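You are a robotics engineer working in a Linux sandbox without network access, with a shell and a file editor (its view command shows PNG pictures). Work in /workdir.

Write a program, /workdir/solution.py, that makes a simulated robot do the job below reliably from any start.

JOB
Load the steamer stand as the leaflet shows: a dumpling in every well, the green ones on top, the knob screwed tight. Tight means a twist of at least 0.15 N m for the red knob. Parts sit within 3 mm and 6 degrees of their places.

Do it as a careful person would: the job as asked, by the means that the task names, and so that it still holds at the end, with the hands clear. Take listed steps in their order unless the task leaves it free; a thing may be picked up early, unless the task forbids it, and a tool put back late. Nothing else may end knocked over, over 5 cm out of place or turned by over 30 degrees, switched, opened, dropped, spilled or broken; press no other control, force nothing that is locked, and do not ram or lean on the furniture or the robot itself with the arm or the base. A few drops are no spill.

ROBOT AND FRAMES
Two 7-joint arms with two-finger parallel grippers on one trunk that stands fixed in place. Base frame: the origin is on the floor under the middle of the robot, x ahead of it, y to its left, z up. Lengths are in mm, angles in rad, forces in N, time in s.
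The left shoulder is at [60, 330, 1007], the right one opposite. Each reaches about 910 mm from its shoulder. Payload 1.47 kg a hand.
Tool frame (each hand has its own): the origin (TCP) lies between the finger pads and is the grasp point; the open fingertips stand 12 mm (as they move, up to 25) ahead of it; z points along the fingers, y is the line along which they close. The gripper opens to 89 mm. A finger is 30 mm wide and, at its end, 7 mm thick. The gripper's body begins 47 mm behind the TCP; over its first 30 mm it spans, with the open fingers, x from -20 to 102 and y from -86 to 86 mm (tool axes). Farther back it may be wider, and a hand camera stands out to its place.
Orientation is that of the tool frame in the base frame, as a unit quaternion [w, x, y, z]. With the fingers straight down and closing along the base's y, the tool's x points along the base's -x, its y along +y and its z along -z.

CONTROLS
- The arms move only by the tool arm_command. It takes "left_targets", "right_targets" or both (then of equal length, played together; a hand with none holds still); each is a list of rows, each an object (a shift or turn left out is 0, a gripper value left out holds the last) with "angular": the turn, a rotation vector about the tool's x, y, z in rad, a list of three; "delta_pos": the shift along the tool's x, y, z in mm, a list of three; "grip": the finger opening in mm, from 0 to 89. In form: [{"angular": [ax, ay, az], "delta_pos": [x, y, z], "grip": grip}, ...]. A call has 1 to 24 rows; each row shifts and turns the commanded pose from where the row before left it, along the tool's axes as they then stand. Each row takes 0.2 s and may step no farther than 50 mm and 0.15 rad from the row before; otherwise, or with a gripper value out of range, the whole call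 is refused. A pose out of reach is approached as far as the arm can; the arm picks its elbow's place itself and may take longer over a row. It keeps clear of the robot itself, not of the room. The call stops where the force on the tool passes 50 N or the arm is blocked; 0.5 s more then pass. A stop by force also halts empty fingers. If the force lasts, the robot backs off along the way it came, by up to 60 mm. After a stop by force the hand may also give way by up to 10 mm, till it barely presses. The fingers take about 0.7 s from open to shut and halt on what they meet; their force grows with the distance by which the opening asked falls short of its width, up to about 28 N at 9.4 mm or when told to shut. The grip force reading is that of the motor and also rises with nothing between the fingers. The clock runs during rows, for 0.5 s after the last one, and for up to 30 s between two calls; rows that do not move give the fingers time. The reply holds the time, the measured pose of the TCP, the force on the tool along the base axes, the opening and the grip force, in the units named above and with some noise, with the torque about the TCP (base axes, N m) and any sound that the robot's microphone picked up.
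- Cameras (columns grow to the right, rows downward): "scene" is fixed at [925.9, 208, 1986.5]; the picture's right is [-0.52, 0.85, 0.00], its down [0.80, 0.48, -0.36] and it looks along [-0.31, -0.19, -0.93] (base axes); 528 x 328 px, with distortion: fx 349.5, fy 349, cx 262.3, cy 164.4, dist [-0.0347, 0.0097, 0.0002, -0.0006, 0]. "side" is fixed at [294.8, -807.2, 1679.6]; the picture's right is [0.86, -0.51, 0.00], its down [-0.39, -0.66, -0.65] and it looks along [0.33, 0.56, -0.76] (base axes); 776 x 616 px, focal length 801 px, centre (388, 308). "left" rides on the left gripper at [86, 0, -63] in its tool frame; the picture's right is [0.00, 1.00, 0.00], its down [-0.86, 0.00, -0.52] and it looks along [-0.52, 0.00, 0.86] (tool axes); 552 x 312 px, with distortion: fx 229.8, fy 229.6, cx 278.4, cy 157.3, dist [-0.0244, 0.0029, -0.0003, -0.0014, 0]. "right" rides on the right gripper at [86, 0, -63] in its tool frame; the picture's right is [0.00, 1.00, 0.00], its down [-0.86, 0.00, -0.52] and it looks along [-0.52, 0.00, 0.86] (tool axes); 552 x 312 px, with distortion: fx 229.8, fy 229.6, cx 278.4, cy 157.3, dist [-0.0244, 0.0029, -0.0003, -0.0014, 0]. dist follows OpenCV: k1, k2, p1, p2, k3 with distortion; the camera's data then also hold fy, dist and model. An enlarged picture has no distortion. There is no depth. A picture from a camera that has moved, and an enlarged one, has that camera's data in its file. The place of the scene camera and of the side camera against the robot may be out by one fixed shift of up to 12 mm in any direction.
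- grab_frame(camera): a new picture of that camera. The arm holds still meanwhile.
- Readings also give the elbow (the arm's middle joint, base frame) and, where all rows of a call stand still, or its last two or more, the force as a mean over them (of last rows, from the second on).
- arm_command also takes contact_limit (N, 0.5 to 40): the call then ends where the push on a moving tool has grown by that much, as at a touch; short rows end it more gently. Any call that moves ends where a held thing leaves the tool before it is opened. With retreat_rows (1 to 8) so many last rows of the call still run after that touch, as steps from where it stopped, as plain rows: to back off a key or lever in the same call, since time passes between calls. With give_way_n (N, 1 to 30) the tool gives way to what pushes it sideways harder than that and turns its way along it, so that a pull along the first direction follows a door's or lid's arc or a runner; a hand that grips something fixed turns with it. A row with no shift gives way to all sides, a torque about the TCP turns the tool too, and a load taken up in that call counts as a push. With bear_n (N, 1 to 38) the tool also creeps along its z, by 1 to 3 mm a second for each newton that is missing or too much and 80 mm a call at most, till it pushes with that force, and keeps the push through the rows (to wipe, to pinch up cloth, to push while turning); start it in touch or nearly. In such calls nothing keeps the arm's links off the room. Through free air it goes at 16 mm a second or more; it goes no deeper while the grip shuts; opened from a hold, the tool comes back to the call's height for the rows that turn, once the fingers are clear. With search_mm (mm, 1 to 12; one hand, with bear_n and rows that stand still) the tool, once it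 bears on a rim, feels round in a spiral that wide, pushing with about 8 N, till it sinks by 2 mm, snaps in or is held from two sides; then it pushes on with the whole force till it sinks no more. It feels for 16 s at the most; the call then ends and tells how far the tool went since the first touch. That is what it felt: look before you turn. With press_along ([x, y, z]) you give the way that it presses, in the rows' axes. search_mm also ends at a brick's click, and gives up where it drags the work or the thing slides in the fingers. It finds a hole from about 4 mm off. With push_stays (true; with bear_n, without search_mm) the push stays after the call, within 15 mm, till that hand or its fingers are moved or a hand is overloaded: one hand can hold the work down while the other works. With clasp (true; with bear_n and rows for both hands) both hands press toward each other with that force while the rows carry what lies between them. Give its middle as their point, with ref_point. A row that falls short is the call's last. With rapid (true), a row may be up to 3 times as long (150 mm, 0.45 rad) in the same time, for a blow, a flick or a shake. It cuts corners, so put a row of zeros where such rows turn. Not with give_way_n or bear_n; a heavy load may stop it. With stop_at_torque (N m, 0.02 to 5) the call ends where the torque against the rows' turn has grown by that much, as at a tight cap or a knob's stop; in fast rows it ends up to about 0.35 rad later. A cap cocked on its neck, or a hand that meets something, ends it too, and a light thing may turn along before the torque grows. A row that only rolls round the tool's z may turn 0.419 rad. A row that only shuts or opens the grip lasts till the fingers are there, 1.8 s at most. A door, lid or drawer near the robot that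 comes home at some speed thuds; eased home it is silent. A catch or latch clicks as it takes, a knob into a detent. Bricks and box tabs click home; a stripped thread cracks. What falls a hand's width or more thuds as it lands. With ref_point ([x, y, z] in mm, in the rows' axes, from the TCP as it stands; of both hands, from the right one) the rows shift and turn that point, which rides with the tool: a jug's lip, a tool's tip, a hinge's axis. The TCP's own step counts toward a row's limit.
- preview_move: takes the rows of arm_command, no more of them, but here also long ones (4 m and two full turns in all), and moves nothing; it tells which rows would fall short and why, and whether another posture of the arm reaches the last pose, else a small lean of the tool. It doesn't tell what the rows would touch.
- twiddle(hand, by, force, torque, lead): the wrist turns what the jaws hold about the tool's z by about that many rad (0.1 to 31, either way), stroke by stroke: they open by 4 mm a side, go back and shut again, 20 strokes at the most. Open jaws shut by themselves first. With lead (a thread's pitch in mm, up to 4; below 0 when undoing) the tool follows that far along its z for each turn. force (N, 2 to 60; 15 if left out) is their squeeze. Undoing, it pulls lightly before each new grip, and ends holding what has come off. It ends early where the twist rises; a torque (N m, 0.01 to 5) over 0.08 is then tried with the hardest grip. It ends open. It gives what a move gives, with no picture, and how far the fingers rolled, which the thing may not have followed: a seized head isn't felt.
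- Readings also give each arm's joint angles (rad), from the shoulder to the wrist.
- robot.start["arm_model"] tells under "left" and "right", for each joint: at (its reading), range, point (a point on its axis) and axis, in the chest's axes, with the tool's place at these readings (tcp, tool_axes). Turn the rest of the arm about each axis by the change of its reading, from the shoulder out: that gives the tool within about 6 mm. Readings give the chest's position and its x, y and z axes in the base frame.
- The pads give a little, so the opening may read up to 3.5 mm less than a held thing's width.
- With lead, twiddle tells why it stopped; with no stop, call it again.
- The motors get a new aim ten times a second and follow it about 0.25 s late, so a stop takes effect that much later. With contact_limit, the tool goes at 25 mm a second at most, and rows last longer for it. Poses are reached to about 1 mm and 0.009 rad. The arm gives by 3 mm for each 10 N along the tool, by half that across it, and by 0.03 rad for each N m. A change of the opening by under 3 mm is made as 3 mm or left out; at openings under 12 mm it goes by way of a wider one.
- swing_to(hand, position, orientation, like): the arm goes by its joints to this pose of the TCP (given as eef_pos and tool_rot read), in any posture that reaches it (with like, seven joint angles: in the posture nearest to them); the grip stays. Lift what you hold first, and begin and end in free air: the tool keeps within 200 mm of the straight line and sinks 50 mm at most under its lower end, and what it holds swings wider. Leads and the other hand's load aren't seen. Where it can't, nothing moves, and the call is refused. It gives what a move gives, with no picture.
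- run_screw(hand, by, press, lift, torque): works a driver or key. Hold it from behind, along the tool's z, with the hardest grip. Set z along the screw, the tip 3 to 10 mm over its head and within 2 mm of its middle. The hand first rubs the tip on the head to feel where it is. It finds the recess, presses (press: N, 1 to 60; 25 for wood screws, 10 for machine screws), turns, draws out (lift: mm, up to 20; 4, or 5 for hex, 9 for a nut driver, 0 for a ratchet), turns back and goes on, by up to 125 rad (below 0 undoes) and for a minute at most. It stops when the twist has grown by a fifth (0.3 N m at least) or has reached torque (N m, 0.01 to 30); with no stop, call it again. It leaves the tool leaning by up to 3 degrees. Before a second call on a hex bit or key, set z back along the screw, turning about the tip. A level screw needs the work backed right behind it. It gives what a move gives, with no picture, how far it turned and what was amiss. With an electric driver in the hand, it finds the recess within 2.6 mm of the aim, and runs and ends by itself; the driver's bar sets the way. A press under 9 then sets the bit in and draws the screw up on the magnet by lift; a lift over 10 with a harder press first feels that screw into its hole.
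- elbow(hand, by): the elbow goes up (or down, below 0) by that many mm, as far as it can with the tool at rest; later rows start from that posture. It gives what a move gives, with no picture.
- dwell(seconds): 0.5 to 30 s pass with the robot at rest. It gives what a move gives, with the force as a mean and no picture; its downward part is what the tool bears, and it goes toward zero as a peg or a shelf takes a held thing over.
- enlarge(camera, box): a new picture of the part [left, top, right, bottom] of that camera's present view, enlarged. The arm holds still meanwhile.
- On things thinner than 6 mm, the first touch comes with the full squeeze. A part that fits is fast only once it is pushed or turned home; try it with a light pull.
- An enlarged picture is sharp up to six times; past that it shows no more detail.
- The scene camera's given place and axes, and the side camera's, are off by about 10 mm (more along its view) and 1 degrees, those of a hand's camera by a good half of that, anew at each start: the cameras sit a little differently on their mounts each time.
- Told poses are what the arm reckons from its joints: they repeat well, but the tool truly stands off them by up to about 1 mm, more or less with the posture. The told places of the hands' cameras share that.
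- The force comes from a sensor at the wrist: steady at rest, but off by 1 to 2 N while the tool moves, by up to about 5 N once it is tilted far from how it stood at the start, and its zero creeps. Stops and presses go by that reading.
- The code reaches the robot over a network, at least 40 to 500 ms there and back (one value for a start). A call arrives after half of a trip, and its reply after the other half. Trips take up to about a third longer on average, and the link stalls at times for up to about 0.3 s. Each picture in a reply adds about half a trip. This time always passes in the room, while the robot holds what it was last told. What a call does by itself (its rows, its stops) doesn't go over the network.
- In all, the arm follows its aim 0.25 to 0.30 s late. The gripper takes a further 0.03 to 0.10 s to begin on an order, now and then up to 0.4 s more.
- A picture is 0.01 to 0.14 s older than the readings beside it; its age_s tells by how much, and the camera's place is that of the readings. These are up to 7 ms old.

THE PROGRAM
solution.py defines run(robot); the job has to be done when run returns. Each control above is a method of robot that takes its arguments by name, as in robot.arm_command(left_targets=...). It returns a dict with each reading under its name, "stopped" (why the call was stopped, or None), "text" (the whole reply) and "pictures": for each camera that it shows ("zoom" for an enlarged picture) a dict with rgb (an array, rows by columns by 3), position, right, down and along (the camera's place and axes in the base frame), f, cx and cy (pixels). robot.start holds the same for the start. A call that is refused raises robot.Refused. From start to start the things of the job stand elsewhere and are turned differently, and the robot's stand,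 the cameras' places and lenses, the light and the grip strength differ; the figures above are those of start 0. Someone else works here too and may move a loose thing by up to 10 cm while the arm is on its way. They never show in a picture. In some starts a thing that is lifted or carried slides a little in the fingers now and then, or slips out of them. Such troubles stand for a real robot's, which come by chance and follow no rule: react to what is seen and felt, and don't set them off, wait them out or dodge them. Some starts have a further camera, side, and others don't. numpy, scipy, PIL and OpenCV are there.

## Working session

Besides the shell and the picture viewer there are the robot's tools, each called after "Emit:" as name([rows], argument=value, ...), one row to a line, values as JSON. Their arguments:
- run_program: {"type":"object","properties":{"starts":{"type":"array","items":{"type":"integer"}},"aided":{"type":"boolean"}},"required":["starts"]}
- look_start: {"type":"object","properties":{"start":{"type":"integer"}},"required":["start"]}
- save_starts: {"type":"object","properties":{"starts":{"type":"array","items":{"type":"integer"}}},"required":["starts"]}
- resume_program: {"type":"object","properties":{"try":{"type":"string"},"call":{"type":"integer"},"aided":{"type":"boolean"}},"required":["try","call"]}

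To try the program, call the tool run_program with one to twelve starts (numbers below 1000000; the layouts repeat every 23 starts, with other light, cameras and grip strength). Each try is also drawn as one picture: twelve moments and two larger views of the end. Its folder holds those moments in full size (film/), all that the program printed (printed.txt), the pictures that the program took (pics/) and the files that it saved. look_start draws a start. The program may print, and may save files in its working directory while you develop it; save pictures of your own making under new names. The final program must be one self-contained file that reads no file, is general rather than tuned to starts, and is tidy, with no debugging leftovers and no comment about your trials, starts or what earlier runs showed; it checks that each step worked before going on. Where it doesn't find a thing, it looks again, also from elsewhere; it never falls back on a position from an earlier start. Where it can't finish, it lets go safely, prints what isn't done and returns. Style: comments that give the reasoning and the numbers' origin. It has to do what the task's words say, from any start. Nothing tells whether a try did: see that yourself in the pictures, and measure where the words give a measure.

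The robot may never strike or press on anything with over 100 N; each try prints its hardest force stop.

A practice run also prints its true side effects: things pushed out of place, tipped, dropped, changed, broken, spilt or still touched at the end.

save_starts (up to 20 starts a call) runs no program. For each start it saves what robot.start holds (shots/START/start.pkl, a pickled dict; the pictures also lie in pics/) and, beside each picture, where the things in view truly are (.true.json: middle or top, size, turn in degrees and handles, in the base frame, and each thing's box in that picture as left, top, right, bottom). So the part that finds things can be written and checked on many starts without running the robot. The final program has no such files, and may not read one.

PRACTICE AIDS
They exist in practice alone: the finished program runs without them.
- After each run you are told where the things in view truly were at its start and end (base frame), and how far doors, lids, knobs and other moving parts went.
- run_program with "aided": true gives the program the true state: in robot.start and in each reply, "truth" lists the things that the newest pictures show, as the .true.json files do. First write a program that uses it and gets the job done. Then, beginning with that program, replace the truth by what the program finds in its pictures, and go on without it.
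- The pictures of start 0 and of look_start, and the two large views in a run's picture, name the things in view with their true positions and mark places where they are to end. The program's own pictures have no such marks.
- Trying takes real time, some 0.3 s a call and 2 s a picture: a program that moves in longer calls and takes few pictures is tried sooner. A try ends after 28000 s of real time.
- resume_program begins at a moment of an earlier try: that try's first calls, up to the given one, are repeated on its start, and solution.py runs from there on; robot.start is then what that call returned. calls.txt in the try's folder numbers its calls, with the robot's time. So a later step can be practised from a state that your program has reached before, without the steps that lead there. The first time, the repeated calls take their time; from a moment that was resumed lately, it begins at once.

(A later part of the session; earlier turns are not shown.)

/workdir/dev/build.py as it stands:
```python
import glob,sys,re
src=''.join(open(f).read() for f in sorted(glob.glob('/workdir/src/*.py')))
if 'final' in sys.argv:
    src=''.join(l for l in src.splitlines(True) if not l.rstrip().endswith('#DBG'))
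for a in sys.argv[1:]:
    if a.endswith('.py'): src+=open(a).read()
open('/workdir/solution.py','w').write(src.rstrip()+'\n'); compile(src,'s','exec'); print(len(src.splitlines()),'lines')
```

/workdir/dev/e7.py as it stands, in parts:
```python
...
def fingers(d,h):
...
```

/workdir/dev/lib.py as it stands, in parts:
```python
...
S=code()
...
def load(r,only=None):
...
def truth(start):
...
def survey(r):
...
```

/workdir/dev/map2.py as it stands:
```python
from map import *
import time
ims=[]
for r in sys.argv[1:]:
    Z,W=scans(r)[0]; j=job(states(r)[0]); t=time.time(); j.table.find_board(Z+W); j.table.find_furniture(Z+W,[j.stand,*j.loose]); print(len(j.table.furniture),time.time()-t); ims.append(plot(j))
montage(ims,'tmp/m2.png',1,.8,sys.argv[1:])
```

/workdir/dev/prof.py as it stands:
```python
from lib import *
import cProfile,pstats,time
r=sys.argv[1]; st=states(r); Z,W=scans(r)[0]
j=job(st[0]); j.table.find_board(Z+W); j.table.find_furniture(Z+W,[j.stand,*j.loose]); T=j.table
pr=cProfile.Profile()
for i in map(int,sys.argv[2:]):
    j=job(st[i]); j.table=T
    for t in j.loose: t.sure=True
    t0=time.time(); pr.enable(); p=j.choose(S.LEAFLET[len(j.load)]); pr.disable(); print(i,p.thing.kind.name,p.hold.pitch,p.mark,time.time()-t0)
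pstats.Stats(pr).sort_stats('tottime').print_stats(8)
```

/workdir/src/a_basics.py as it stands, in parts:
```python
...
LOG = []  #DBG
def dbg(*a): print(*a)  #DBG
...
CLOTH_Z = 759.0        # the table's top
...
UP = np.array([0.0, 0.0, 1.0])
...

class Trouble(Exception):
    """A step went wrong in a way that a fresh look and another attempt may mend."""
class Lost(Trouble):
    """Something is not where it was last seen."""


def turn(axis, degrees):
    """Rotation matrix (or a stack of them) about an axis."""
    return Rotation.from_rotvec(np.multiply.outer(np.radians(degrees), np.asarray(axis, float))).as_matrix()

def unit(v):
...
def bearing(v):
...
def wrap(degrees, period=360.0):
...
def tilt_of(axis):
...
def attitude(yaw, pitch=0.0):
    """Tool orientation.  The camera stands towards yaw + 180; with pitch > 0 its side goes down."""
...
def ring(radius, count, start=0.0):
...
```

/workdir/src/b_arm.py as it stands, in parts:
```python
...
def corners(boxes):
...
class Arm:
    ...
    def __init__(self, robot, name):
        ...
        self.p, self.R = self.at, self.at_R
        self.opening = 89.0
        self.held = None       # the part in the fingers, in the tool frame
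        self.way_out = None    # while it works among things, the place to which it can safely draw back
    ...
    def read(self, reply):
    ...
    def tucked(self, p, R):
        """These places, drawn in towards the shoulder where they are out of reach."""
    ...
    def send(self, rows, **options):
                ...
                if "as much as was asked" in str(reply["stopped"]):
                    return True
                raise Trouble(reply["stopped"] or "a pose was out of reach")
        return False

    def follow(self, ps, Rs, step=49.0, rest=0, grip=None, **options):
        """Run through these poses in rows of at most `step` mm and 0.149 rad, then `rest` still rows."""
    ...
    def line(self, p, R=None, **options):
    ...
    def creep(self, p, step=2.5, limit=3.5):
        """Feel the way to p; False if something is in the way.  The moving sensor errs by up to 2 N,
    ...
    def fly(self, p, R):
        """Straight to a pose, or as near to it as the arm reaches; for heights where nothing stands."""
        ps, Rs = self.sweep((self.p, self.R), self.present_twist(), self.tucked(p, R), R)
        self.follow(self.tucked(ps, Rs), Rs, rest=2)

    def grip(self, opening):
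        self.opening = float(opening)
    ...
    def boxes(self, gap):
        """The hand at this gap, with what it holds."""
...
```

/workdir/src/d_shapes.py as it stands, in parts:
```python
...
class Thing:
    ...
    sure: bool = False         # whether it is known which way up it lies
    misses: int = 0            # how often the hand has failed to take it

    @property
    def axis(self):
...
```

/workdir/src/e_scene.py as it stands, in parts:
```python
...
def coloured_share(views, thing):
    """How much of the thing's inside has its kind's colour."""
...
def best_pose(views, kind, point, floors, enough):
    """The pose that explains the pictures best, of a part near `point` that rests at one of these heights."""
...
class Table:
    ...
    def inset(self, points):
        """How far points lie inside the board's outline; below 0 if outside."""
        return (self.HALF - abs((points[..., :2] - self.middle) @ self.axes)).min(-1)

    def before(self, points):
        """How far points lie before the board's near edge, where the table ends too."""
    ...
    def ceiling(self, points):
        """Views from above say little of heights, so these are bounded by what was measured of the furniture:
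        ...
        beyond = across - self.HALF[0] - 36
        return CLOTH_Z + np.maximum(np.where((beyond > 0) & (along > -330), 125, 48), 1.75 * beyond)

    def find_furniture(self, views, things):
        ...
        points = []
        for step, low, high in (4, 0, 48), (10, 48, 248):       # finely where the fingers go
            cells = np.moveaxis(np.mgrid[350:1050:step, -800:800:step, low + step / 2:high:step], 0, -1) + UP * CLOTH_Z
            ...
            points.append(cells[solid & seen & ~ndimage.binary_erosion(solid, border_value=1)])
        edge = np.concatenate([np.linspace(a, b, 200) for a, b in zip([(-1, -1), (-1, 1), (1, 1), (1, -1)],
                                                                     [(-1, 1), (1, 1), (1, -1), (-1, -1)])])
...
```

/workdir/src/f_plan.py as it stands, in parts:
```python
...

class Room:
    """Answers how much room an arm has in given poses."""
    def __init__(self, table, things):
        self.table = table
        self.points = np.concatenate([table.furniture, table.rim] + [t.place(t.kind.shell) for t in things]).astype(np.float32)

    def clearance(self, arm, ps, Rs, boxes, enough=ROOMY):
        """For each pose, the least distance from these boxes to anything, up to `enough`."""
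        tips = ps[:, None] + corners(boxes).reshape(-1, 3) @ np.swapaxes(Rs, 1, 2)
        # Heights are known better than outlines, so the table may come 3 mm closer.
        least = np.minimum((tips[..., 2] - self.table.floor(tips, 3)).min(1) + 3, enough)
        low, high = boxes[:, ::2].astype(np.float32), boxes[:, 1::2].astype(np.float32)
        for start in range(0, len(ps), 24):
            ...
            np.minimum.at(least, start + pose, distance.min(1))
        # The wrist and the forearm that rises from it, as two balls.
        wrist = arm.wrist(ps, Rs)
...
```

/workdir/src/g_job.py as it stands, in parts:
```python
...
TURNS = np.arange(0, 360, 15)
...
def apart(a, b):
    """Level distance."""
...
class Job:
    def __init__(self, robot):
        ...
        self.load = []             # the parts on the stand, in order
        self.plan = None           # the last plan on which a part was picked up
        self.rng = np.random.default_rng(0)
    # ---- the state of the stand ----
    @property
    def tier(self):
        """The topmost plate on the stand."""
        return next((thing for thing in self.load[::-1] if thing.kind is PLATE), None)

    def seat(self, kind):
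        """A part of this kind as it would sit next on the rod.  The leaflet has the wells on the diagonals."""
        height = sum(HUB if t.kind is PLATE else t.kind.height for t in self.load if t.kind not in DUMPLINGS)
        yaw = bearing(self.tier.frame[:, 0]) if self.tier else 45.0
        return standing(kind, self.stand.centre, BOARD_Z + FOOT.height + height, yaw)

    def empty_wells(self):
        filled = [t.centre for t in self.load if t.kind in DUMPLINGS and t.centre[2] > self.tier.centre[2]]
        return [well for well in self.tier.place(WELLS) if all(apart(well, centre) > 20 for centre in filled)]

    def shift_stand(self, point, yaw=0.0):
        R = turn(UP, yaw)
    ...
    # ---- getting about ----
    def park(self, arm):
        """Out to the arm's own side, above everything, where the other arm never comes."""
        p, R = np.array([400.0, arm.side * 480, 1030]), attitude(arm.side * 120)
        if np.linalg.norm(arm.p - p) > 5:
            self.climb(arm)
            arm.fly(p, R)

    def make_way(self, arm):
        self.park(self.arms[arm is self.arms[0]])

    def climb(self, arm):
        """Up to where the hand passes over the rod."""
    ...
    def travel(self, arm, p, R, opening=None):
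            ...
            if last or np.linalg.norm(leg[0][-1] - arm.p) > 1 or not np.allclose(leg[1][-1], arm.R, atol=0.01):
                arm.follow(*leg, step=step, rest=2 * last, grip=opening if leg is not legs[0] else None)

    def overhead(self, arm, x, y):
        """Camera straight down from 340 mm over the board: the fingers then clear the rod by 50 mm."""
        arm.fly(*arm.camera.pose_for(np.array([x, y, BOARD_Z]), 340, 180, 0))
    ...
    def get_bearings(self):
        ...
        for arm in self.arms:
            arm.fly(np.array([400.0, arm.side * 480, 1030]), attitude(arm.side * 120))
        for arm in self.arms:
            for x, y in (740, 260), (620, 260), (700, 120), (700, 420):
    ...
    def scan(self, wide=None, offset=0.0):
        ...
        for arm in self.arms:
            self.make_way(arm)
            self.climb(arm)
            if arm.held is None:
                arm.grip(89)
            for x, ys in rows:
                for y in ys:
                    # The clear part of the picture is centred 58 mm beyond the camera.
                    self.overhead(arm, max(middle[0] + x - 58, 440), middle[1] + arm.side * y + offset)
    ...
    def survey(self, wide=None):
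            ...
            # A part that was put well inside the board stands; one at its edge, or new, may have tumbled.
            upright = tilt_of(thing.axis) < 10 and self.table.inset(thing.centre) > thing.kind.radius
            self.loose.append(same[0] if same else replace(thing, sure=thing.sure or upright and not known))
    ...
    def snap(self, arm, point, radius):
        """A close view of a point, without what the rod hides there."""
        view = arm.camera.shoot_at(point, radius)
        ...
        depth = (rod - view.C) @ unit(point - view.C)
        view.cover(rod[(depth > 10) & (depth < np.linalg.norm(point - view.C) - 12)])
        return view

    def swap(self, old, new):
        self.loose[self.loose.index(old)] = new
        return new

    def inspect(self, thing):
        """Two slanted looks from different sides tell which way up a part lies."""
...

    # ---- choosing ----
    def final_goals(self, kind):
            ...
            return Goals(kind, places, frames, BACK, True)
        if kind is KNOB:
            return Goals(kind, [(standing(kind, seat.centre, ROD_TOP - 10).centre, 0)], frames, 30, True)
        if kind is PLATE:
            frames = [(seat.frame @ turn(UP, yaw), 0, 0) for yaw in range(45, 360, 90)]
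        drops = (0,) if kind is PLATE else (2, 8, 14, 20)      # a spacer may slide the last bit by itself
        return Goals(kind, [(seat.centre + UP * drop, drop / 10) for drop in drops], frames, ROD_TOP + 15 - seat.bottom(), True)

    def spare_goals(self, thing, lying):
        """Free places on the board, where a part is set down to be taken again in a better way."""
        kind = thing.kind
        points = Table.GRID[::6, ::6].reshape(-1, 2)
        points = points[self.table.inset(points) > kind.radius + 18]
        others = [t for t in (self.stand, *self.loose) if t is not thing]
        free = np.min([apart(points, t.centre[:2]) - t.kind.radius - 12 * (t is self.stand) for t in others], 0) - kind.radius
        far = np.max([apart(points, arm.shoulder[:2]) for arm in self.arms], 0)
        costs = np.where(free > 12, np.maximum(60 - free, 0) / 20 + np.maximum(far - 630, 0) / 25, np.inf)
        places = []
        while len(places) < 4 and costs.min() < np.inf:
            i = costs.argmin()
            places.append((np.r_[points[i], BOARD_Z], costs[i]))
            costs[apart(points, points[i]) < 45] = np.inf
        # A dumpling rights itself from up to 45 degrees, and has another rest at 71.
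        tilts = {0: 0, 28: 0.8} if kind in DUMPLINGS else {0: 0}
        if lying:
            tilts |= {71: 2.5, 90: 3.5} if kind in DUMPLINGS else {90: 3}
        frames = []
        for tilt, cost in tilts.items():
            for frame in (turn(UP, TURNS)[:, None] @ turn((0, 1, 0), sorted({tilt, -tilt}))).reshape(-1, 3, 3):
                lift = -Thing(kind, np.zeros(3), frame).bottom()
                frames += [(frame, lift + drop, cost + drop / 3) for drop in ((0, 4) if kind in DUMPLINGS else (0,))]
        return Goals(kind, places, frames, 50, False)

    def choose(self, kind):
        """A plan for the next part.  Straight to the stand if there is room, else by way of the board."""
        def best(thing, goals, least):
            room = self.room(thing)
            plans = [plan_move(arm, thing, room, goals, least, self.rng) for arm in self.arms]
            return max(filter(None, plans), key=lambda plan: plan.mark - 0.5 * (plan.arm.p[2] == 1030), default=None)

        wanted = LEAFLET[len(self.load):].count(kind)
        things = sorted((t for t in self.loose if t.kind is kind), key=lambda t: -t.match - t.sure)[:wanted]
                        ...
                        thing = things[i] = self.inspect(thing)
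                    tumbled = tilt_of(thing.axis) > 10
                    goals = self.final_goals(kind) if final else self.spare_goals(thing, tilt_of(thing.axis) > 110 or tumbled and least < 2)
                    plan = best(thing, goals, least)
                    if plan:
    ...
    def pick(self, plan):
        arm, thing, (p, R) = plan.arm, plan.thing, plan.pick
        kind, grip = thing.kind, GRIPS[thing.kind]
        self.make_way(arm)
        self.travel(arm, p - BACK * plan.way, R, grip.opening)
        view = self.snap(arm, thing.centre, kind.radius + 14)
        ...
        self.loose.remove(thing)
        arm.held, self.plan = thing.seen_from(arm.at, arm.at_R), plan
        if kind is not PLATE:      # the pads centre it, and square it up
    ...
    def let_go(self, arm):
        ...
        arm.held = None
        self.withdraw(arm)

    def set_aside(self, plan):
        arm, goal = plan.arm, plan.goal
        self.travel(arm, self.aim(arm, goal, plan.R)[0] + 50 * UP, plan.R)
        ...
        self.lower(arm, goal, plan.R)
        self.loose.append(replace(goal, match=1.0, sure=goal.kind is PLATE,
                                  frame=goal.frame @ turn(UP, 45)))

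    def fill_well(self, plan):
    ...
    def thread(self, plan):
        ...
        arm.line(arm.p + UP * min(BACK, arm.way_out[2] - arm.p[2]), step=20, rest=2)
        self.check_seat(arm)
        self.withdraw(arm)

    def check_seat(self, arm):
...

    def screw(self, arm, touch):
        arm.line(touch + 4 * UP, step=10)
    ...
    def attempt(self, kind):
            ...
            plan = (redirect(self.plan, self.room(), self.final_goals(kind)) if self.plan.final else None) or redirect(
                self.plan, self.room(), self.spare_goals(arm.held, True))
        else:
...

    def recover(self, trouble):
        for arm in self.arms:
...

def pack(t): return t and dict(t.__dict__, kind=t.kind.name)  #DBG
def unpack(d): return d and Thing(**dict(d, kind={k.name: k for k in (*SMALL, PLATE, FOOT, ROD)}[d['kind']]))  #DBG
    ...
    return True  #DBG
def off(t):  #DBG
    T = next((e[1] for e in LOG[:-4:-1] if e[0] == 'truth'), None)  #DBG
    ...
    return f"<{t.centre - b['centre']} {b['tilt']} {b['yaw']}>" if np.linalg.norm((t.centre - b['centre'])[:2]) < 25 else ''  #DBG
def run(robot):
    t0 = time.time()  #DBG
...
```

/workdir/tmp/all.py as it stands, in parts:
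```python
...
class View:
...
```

```bash
cd /workdir && python3 - <<'E'
def sub(f,*pairs):
    s=open(f).read()
    for a,b in pairs:
        assert s.count(a)==1,(f,a,s.count(a))
        s=s.replace(a,b)
    open(f,'w').write(s)
open('dev/ed.py','w').write('''def sub(f,*pairs):
    f='/workdir/src/'+f; s=open(f).read()
    for a,b in zip(pairs[::2],pairs[1::2]):
        assert s.count(a)==1,(f,a,s.count(a))
        s=s.replace(a,b)
    open(f,'w').write(s)
def cut(f,a,b,new):
    "replace from the start of a up to the start of b"
    f='/workdir/src/'+f; s=open(f).read(); assert s.count(a)==1,(a,s.count(a)); i=s.index(a); k=s.index(b,i+1) if b else len(s)
    open(f,'w').write(s[:i]+new+s[k:])
''')
import sys; sys.path.insert(0,'dev')
from ed import *
sub('a_basics.py','''    """Something is not where it was last seen."""
''','''    """Something is not where it was last seen."""


class Slipped(Lost):
    """A part has left the fingers."""
''')
sub('b_arm.py','''                    return True
''','''                    return True
                if "left the tool" in str(reply["stopped"]):
                    self.held = None
                    raise Slipped("a part slipped out of the fingers")
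''','''    def grip(self, opening):''','''    def lift_elbow(self):
        """The elbow drifts sideways as the hand moves about, which in time winds joint 1 up to its end."""
        if 0.4 < abs(self.joints[2]) < 2.7:
            self.read(self.robot.elbow(hand=self.name, by=150))

    def unwind(self, p, R):
        """To a pose in the open, in the posture with the elbow on top (from arm_model, for the parking pose)."""
        if abs(self.joints[2]) > 0.4 or np.linalg.norm(self.at - p) > 5:
            x, y, z, w = Rotation.from_matrix(R).as_quat().tolist()
            self.read(self.robot.swing_to(hand=self.name, position=p.tolist(), orientation=[w, x, y, z],
                                          like=[-0.5, 0.27, 0, 1.53, 0, 1.34, -0.5]))
            self.p, self.R = self.at, self.at_R

    def grip(self, opening):''',
'''        self.follow(self.tucked(ps, Rs), Rs, rest=2)
''','''        self.follow(self.tucked(ps, Rs), Rs, rest=2)
        self.lift_elbow()
''')
sub('d_shapes.py','''    misses: int = 0            # how often the hand has failed to take it
''','''    misses: int = 0            # how often the hand has failed to take it
    moves: int = 0             # how often it has been set aside
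''')
cut('e_scene.py','        for step, low, high in (4, 0, 48)','        edge = np','''        for step, low, high in (4, 0, 48), (10, 40, 250):       # finely where the fingers go
            cells = np.moveaxis(np.mgrid[350:1050:step, -800:800:step, low + step / 2:high:step], 0, -1) + UP * CLOTH_Z
            solid = (self.inset(cells) < -6) & (self.before(cells) < 0) & (cells[..., 2] < self.ceiling(cells))
            for view, mask in zip(views, masks):
                uv = view.project(cells[solid])
                solid[solid.copy()] = ~view.shows(uv) | (sample(mask, uv) > 0)
            points.append(cells[solid & ~ndimage.binary_erosion(solid, border_value=1)])
''')
cut('f_plan.py','        low, high = boxes[:, ::2]','        # The wrist and','''        low, high = (boxes[:, k::2].T[..., None].astype(np.float32) for k in (0, 1))
        for start in range(0, len(ps), 24):
            part = slice(start, start + 24)
            span = tips[part].reshape(-1, 3).T[..., None]
            points = self.columns[:, within(self.columns, span.min(1) - enough, span.max(1) + enough)]
            local = np.swapaxes(Rs[part], 1, 2).astype(np.float32) @ (points - ps[part, :, None].astype(np.float32))
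            pose, index = np.nonzero(within(local, low.min(1) - enough, high.max(1) + enough))
            local = np.ascontiguousarray(local[pose, :, index].T)[:, None]
            out = np.maximum(low - local, local - high)
            distance = np.sqrt(np.square(np.maximum(out, 0)).sum(0)) + np.minimum(out.max(0), 0)
            np.minimum.at(least, start + pose, distance.min(0))
''')
sub('f_plan.py','''for t in things]).astype(np.float32)
''','''for t in things])
        self.columns = np.ascontiguousarray(self.points.T, np.float32)
''','''class Room:''','''def within(columns, low, high):
    return ((columns > low) & (columns < high)).all(-2)


class Room:''',
'''        tips = ps[:, None] + corners(boxes).reshape(-1, 3) @ np.swapaxes(Rs, 1, 2)
''','''        tips = ps[:, None] + corners(boxes).reshape(-1, 3) @ np.swapaxes(Rs, 1, 2)
''')
sub('e_scene.py','''        return (self.HALF - abs((points[..., :2] - self.middle) @ self.axes)).min(-1)''',
'''        return np.minimum(*np.moveaxis(self.HALF - abs((points[..., :2] - self.middle) @ self.axes), -1, 0))''')
E
python3 dev/prof.py 020_start6 0 2 3 6 12 | cut -c1-150;  python3 dev/map2.py 020_start0
```

```text
0 short spacer 40 -2.071518241308538 1.5776596069335938
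2 wheat dumpling -10 -1.4590909706355182 1.484180212020874
3 wheat dumpling -10 -2.10906178537941 1.1564099788665771
6 long spacer -28 -1.3486773903558664 0.6924958229064941
12 wheat dumpling 0 -1.91238534508362 0.5223925113677979
         875606 function calls in 5.433 seconds

   Ordered by: internal time
   List reduced from 148 to 8 due to restriction <8>

   ncalls  tottime  percall  cumtime  percall filename:lineno(function)
     2365    2.005    0.001    4.749    0.002 /workdir/tmp/all.py:999(clearance)
    76337    1.056    0.000    1.056    0.000 {method 'reduce' of 'numpy.ufunc' objects}
     4342    0.573    0.000    0.573    0.000 {method 'at' of 'numpy.ufunc' objects}
     8684    0.306    0.000    0.352    0.000 /workdir/tmp/all.py:987(within)
     2365    0.235    0.000    0.287    0.000 /workdir/tmp/all.py:832(inset)
     4342    0.115    0.000    0.115    0.000 {method 'nonzero' of 'numpy.ndarray' objects}
      893    0.095    0.000    5.186    0.006 /workdir/tmp/all.py:1034(rate)
     2365    0.062    0.000    0.098    0.000 /workdir/tmp/all.py:115(corners)


20034 3.4547955989837646
```

View /workdir/tmp/m2.png

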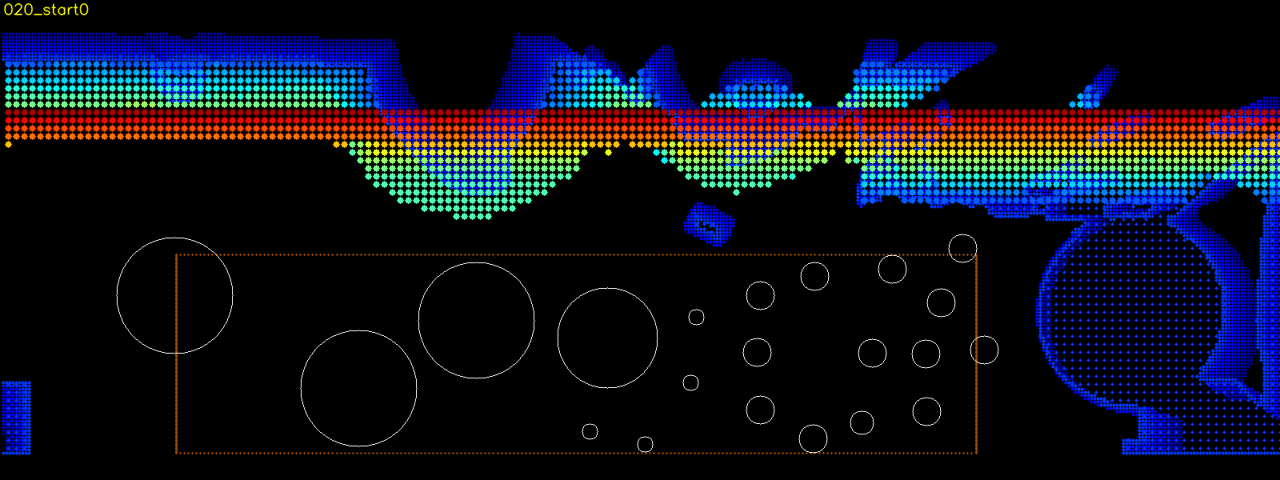

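```bash
cd /workdir && python3 - <<'E'
import sys; sys.path.insert(0,'dev')
from ed import *
sub('e_scene.py',"(along > -330), 125, 48)","(along > -330), 126, 48)")
sub('a_basics.py','''class Slipped(Lost):''','''class Stuck(Trouble):
    """A joint has come to its end."""


class Slipped(Lost):''')
sub('b_arm.py','''                raise Trouble(reply["stopped"] or "a pose was out of reach")''','''                raise Trouble(reply["stopped"]) if reply["stopped"] else Stuck("a pose was out of reach")''',
'''        self.opening = 89.0
''','''        self.rest = np.array([560.0, self.side * 600, 1030])      # above everything, where the other arm never comes
        self.opening = 89.0
''','''    def unwind(self, p, R):
        """To a pose in the open, in the posture with the elbow on top (from arm_model, for the parking pose)."""
        if abs(self.joints[2]) > 0.4 or np.linalg.norm(self.at - p) > 5:
            x, y, z, w = Rotation.from_matrix(R).as_quat().tolist()
            self.read(self.robot.swing_to(hand=self.name, position=p.tolist(), orientation=[w, x, y, z],
                                          like=[-0.5, 0.27, 0, 1.53, 0, 1.34, -0.5]))
            self.p, self.R = self.at, self.at_R
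''','''    @property
    def parked(self):
        return np.linalg.norm(self.p - self.rest) < 5

    def retire(self):
        """From a safe height to the resting place, and into the posture that arm_model gives for it."""
        try:
            if not self.parked:
                self.fly(self.rest, attitude(180))
        except Stuck:      # a swing may sink by 50 mm and turn the hand over
            self.line(self.tucked(np.r_[self.p[:2], 1120], self.R))
        if abs(self.joints[2]) > 0.4 or not self.parked:
            self.read(self.robot.swing_to(hand=self.name, position=self.rest.tolist(), orientation=[0, 1, 0, 0],
                                          like=[-0.5, 0.27, 0, 1.53, 0, 1.34, -0.5]))
            self.p, self.R = self.at, self.at_R
''')
cut('g_job.py','    def park(self, arm):','    def climb','''    def park(self, arm):
        self.climb(arm)
        arm.retire()

    def make_way(self, arm):
        """Before an arm sets out: the other one steps aside, and a posture that has flipped over is undone."""
        self.park(self.arms[arm is self.arms[0]])
        if abs(arm.joints[[0, 2]]).max() > 1.9:
            self.park(arm)

''')
sub('g_job.py','''rest=2 * last, grip=opening if leg is not legs[0] else None)
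''','''rest=2 * last, grip=opening if leg is not legs[0] else None)
            if leg is legs[1]:
                arm.lift_elbow()
''','''            arm.fly(np.array([400.0, arm.side * 480, 1030]), attitude(arm.side * 120))
''','''            arm.retire()
''','''        self.plan = None  ''','''        self.stale = True          # whether things may lie otherwise than is known
        self.plan = None  ''',
'''            self.make_way(arm)
            self.climb(arm)
            if arm.held is None:
                arm.grip(89)
            for x, ys in rows:
                for y in ys:
''','''            self.make_way(arm)
            self.climb(arm)
            arm.grip(89)
            for x, ys in rows:
                for y in ys:
''',
'''tilt_of(thing.axis) < 10 and self.table.inset(thing.centre) > thing.kind.radius''','''tilt_of(thing.axis) < 10 and self.table.inset(thing.centre) > 9''',
'''        view.cover(rod[(depth > 10) & (depth < np.linalg.norm(point - view.C) - 12)])
''','''        view.cover(rod[(depth > 10) & (depth < np.linalg.norm(point - view.C) - 12)])
        for thing in self.load + self.loose:
            if thing.kind is not PLATE and 40 < (thing.centre - view.C) @ unit(point - view.C) < np.linalg.norm(point - view.C) - 25:
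                view.cover(thing.place(thing.kind.shell))
''','"""A close view of a point, without what the rod hides there."""','"""A close view of a point, without what the rod and the parts hide there."""')
cut('g_job.py','    def inspect(self, thing):','    # ---- choosing','''    def look_round(self, thing, slants):
        """Two close views of a thing from different sides, at the first of these slants where there is room."""
        room, options, views = self.room(thing), [], []
        for arm in self.arms:
            for rank, slant in enumerate(slants):
                for distance in 170, 220:
                    ps, Rs = arm.camera.pose_for(thing.centre, distance, TURNS, slant)
                    marks = room.rate(arm, ps, Rs, 60, np.tile(-UP, (len(ps), 1)), 12, 5)
                    marks += 0.3 * self.rng.random(len(ps)) - rank - distance / 100 - apart(arm.shoulder, thing.centre) / 300
                    options += [(mark - 8 * room.hidden(thing, p + R @ arm.camera.place), arm, p, R, yaw)
                                for p, R, yaw, mark in zip(ps, Rs, TURNS, marks) if mark > -np.inf]
        while options and len(views) < 2:
            _, arm, p, R, yaw = options.pop(np.argmax([option[0] for option in options]))
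            self.make_way(arm)
            self.travel(arm, p, R, 60)
            views.append(self.snap(arm, thing.centre, max(thing.kind.radius + 16, 34)))
            options = [(o[0] - abs(abs(wrap(o[4] - yaw)) - 90) / 20 - (o[1] is not arm), *o[1:]) for o in options]
        return views

    def inspect(self, thing):
        """Find out which way up a part lies.  A dumpling's flat base shows only from low down."""
        views = self.look_round(thing, (72, 62, 45, 25) if thing.kind in DUMPLINGS else (45, 60, 25))
        on_stand = self.tier and apart(thing.centre, self.tier.centre) < PLATE.radius and thing.centre[2] > self.tier.centre[2]
        floors = [self.tier.place(WELLS[0])[2]] if on_stand else self.table.floors(thing.centre)
        fit = best_pose(views, thing.kind, thing.centre, floors, 0.9)
        dbg('  inspect', thing.kind.name, fit.centre, 'tilt', round(tilt_of(fit.axis)), round(bearing(fit.axis)), 'match', round(fit.match, 2), round(coloured_share(views, fit), 2), off(fit)); LOG.append(('fit', 'inspect', [v.n for v in views], pack(fit), pack(thing), floors, true(fit)))  #DBG
        if fit.match < 0.4 or coloured_share(views, fit) < 0.3:
            self.loose.remove(thing)
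            raise Lost(f"a {thing.kind.name} is not where it was")
        return self.swap(thing, replace(thing, centre=fit.centre, frame=fit.frame, sure=True))

''')
sub('g_job.py','def spare_goals(self, thing, lying):','def spare_goals(self, thing, anyhow):',
'''        tilts = {0: 0, 28: 0.8} if kind in DUMPLINGS else {0: 0}
        if lying:
            tilts |= {71: 2.5, 90: 3.5} if kind in DUMPLINGS else {90: 3}
''','''        tilts = {0: 0, 28: 0.8} if kind in DUMPLINGS else {0: 0}
        if tilt_of(thing.axis) > 110:      # too far to be turned upright in one move
            tilts |= {71: 2.5, 85: 3.5} if kind in DUMPLINGS else {90: 3}
        if anyhow:                         # as it lies, only out of its corner
            tilts.setdefault(round(tilt_of(thing.axis)), 4)
''',
"plan.mark - 0.5 * (plan.arm.p[2] == 1030)","plan.mark - 0.5 * plan.arm.parked",
'''                    tumbled = tilt_of(thing.axis) > 10
                    goals = self.final_goals(kind) if final else self.spare_goals(thing, tilt_of(thing.axis) > 110 or tumbled and least < 2)
''','''                    # Only a dumpling that has been seen to stand goes into a well.
                    if final and kind in DUMPLINGS and tilt_of(thing.axis) > 10:
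                        continue
                    goals = self.final_goals(kind) if final else self.spare_goals(thing, least <= 2 and not thing.moves)
''',
'''        self.loose.append(replace(goal, match=1.0, sure=goal.kind is PLATE,
                                  frame=goal.frame @ turn(UP, 45)))
''','''        # It settles as it likes, so it is looked at again.  A plate's goal has the frame of the grasp.
        self.loose.append(Thing(goal.kind, goal.centre, goal.frame @ turn(UP, 45), match=1.0,
                                sure=goal.kind is PLATE, moves=plan.thing.moves + 1))
''')
cut('g_job.py','        if kind is KNOB:\n            return self.screw','    def screw(','''        if kind is KNOB:
            return self.screw(arm, touch)
        try:
            miss = self.enter(arm, touch)
            arm.way_out = arm.way_out + miss
            if arm.creep(p + miss + 8 * UP, step=5, limit=6):
                arm.creep(p + miss + UP, step=2)
        except Slipped:
            dbg('  slipped at the rod')  #DBG
            pass      # it may well have slid down the rod by itself
        dbg('  down', arm.at - p, arm.force)  #DBG
        arm.grip(GRIPS[kind].opening)
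        arm.held = None
        self.load.append(self.seat(kind))
        arm.line(arm.p + UP * min(BACK, arm.way_out[2] - arm.p[2]), step=20, rest=2)
        self.check_seat(arm)

    def enter(self, arm, touch):
        """Feel for the rod's tip, in widening rings if need be.  Returns how far aside it was."""
        for miss in [np.zeros(3), *ring(1.8, 4), *ring(3.2, 6, 30)]:
            arm.line(touch + miss + 5 * UP, step=10)
            entered = arm.creep(touch + miss - 11 * UP, step=1.3)
            if entered and arm.held.kind is PLATE:      # a plate gives way in the fingers rather than be felt
                held = arm.held
                self.view_held(arm)
                entered, arm.held = held.centre[2] - arm.held.centre[2] < 4, held
            dbg('  enter', miss[:2], entered, arm.at - touch, arm.force)  #DBG
            if entered:
                return miss
            arm.line(touch + miss + 5 * UP, step=10)
        raise Trouble(f"the {arm.held.kind.name} does not go over the rod")

    def check_seat(self, arm):
        """See that the last part is down on the one before: as the hand leaves it, else from round about."""
        seat = self.load[-1]
        views = [arm.camera.shoot_at(seat.centre, seat.kind.radius + 18)]
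        self.withdraw(arm)
        for again in False, True:
            views = self.look_round(seat, (45, 25, 60)) if again else views
            if seat.kind is PLATE:
                fit = fit_vents(views, seat, (2, 2, 5, 3, 10))
            else:
                fit = fit_outline(views, seat, (0.7, 0.7, 5, 0.3))
            found = fit.match >= (8 if seat.kind is PLATE else 0.5)
            dbg('  seated', fit.centre - seat.centre, round(fit.match, 2), 'tilt', round(tilt_of(fit.axis), 1), 'yaw', round(bearing(fit.frame[:, 0]), 1), off(fit)); LOG.append(('fit', 'seated', [v.n for v in views], pack(fit)))  #DBG
            if found and abs(fit.centre[2] - seat.centre[2]) < 4:      # 3 mm allowed, and 1 for the measurement
                if seat.kind is PLATE:
                    self.load[-1] = standing(PLATE, fit.centre, seat.bottom(), bearing(fit.frame[:, 0]))
                return
        self.load.pop()
        if found:
            raise Failure(f"the {seat.kind.name} is on the rod, but not down in its place")
        raise Lost(f"the {seat.kind.name} is not on the rod")

''')
sub('a_basics.py','''class Trouble(Exception):''','''class Failure(Exception):
    """The job cannot be carried on."""


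class Trouble(Exception):''')
sub('g_job.py','''        self.withdraw(arm)
        self.check_seat(arm)

    def attempt''','''        self.check_seat(arm)

    def attempt''','self.spare_goals(arm.held, True))','self.spare_goals(self.plan.thing, True))\n            if plan is None:\n                raise Trouble(f"there is no place for the {kind.name}")')
cut('g_job.py','    def recover(self, trouble):','def pack(t)','''    def recover(self):
        """Draw the hands back from whatever went wrong, and look again if things may have moved."""
        for arm in self.arms:
            if arm.held is None and arm.way_out is not None:
                arm.grip(max(arm.opening, GRIPS[self.plan.thing.kind].opening))
            self.withdraw(arm)
            if arm.held and not self.gripped(arm, arm.held.kind):
                arm.held, self.stale = None, True
        if self.stand is None:
            self.survey(self.get_bearings())
        elif self.stale and any(arm.held for arm in self.arms):
            self.seek_stand()
        elif self.stale:
            self.survey()
        self.stale = False

    def seek_stand(self):
        """While one hand is full, the other looks where the stand has got to."""
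        arm = next(arm for arm in self.arms if arm.held is None)
        self.make_way(arm)
        self.climb(arm)
        arm.grip(89)
        views = []
        for x, y in (60, 90), (60, -90), (-60, -90), (-60, 90):
            self.overhead(arm, max(self.table.middle[0] + x - 58, 440), self.stand.centre[1] + y)
            views.append(arm.camera.shoot(CLEAR))
        self.find_stand(views, [thing for thing in self.loose if thing.kind is PLATE])
        self.park(arm)

    def work(self):
        if restore(self): self.stale = False  #DBG
        attempts = [0] * len(LEAFLET)
        while len(self.load) < len(LEAFLET):
            step = len(self.load)
            attempts[step] += 1
            if attempts[step] > 12:
                raise Failure(f"the {LEAFLET[step].name} could not be put on")
            try:
                self.recover()
                dump(self)  #DBG
                self.attempt(LEAFLET[step])
            except (Trouble, self.robot.Refused) as trouble:
                print(f"Step {step + 1}: {trouble}.")
                self.stale |= isinstance(trouble, Lost)
        for arm in self.arms:
            self.park(arm)


''')
cut('g_job.py','def off(t):','def run(robot)','''def true(t):  #DBG
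    T = next((e[1] for e in LOG[:-5:-1] if e[0] == 'truth'), None)  #DBG
    if not T: return None  #DBG
    b = min(T, key=lambda b: np.linalg.norm((t.centre - b['centre'])[:2]) + .3 * abs(t.centre[2] - b['centre'][2]) + 50 * (b['name'].split()[-1] != t.kind.name.split()[-1]))  #DBG
    return b if np.linalg.norm((t.centre - b['centre'])[:2]) < 25 else None  #DBG
def off(t):  #DBG
    b = true(t)  #DBG
    return f"<{t.centre - b['centre']} {b['tilt']} {b['yaw']}>" if b else ''  #DBG
''')
sub('g_job.py','''        kind, grip = thing.kind, GRIPS[thing.kind]
        self.make_way(arm)
''','''        kind, grip, self.plan = thing.kind, GRIPS[thing.kind], plan
        self.make_way(arm)
''','arm.held, self.plan = thing.seen_from(arm.at, arm.at_R), plan','arm.held = thing.seen_from(arm.at, arm.at_R)')
E
python3 - <<'E'
import sys; sys.path.insert(0,'/workdir/dev')
from lib import *
print(S.Rotation.from_matrix(S.attitude(180)).as_quat()[[3,0,1,2]].round(2))
print([t for t in truth(1) if t['tilt']>10][:2])
E
python3 dev/build.py
```

```text
[ 0.  1. -0.  0.]
[{'name': 'wheat dumpling', 'centre': [693.0, -170.0, 779.0], 'size': [38.0, 38.0, 29.0], 'yaw': 88.0, 'tilt': 31, 'foot_top_z': [756.0, 801.0], 'box': [103, 208, 125, 224]}, {'name': 'spinach dumpling', 'centre': [534.0, -427.0, 774.0], 'size': [38.0, 38.0, 29.0], 'yaw': 57.0, 'tilt': 159, 'foot_top_z': [752.0, 795.0]}]
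1738 lines
```

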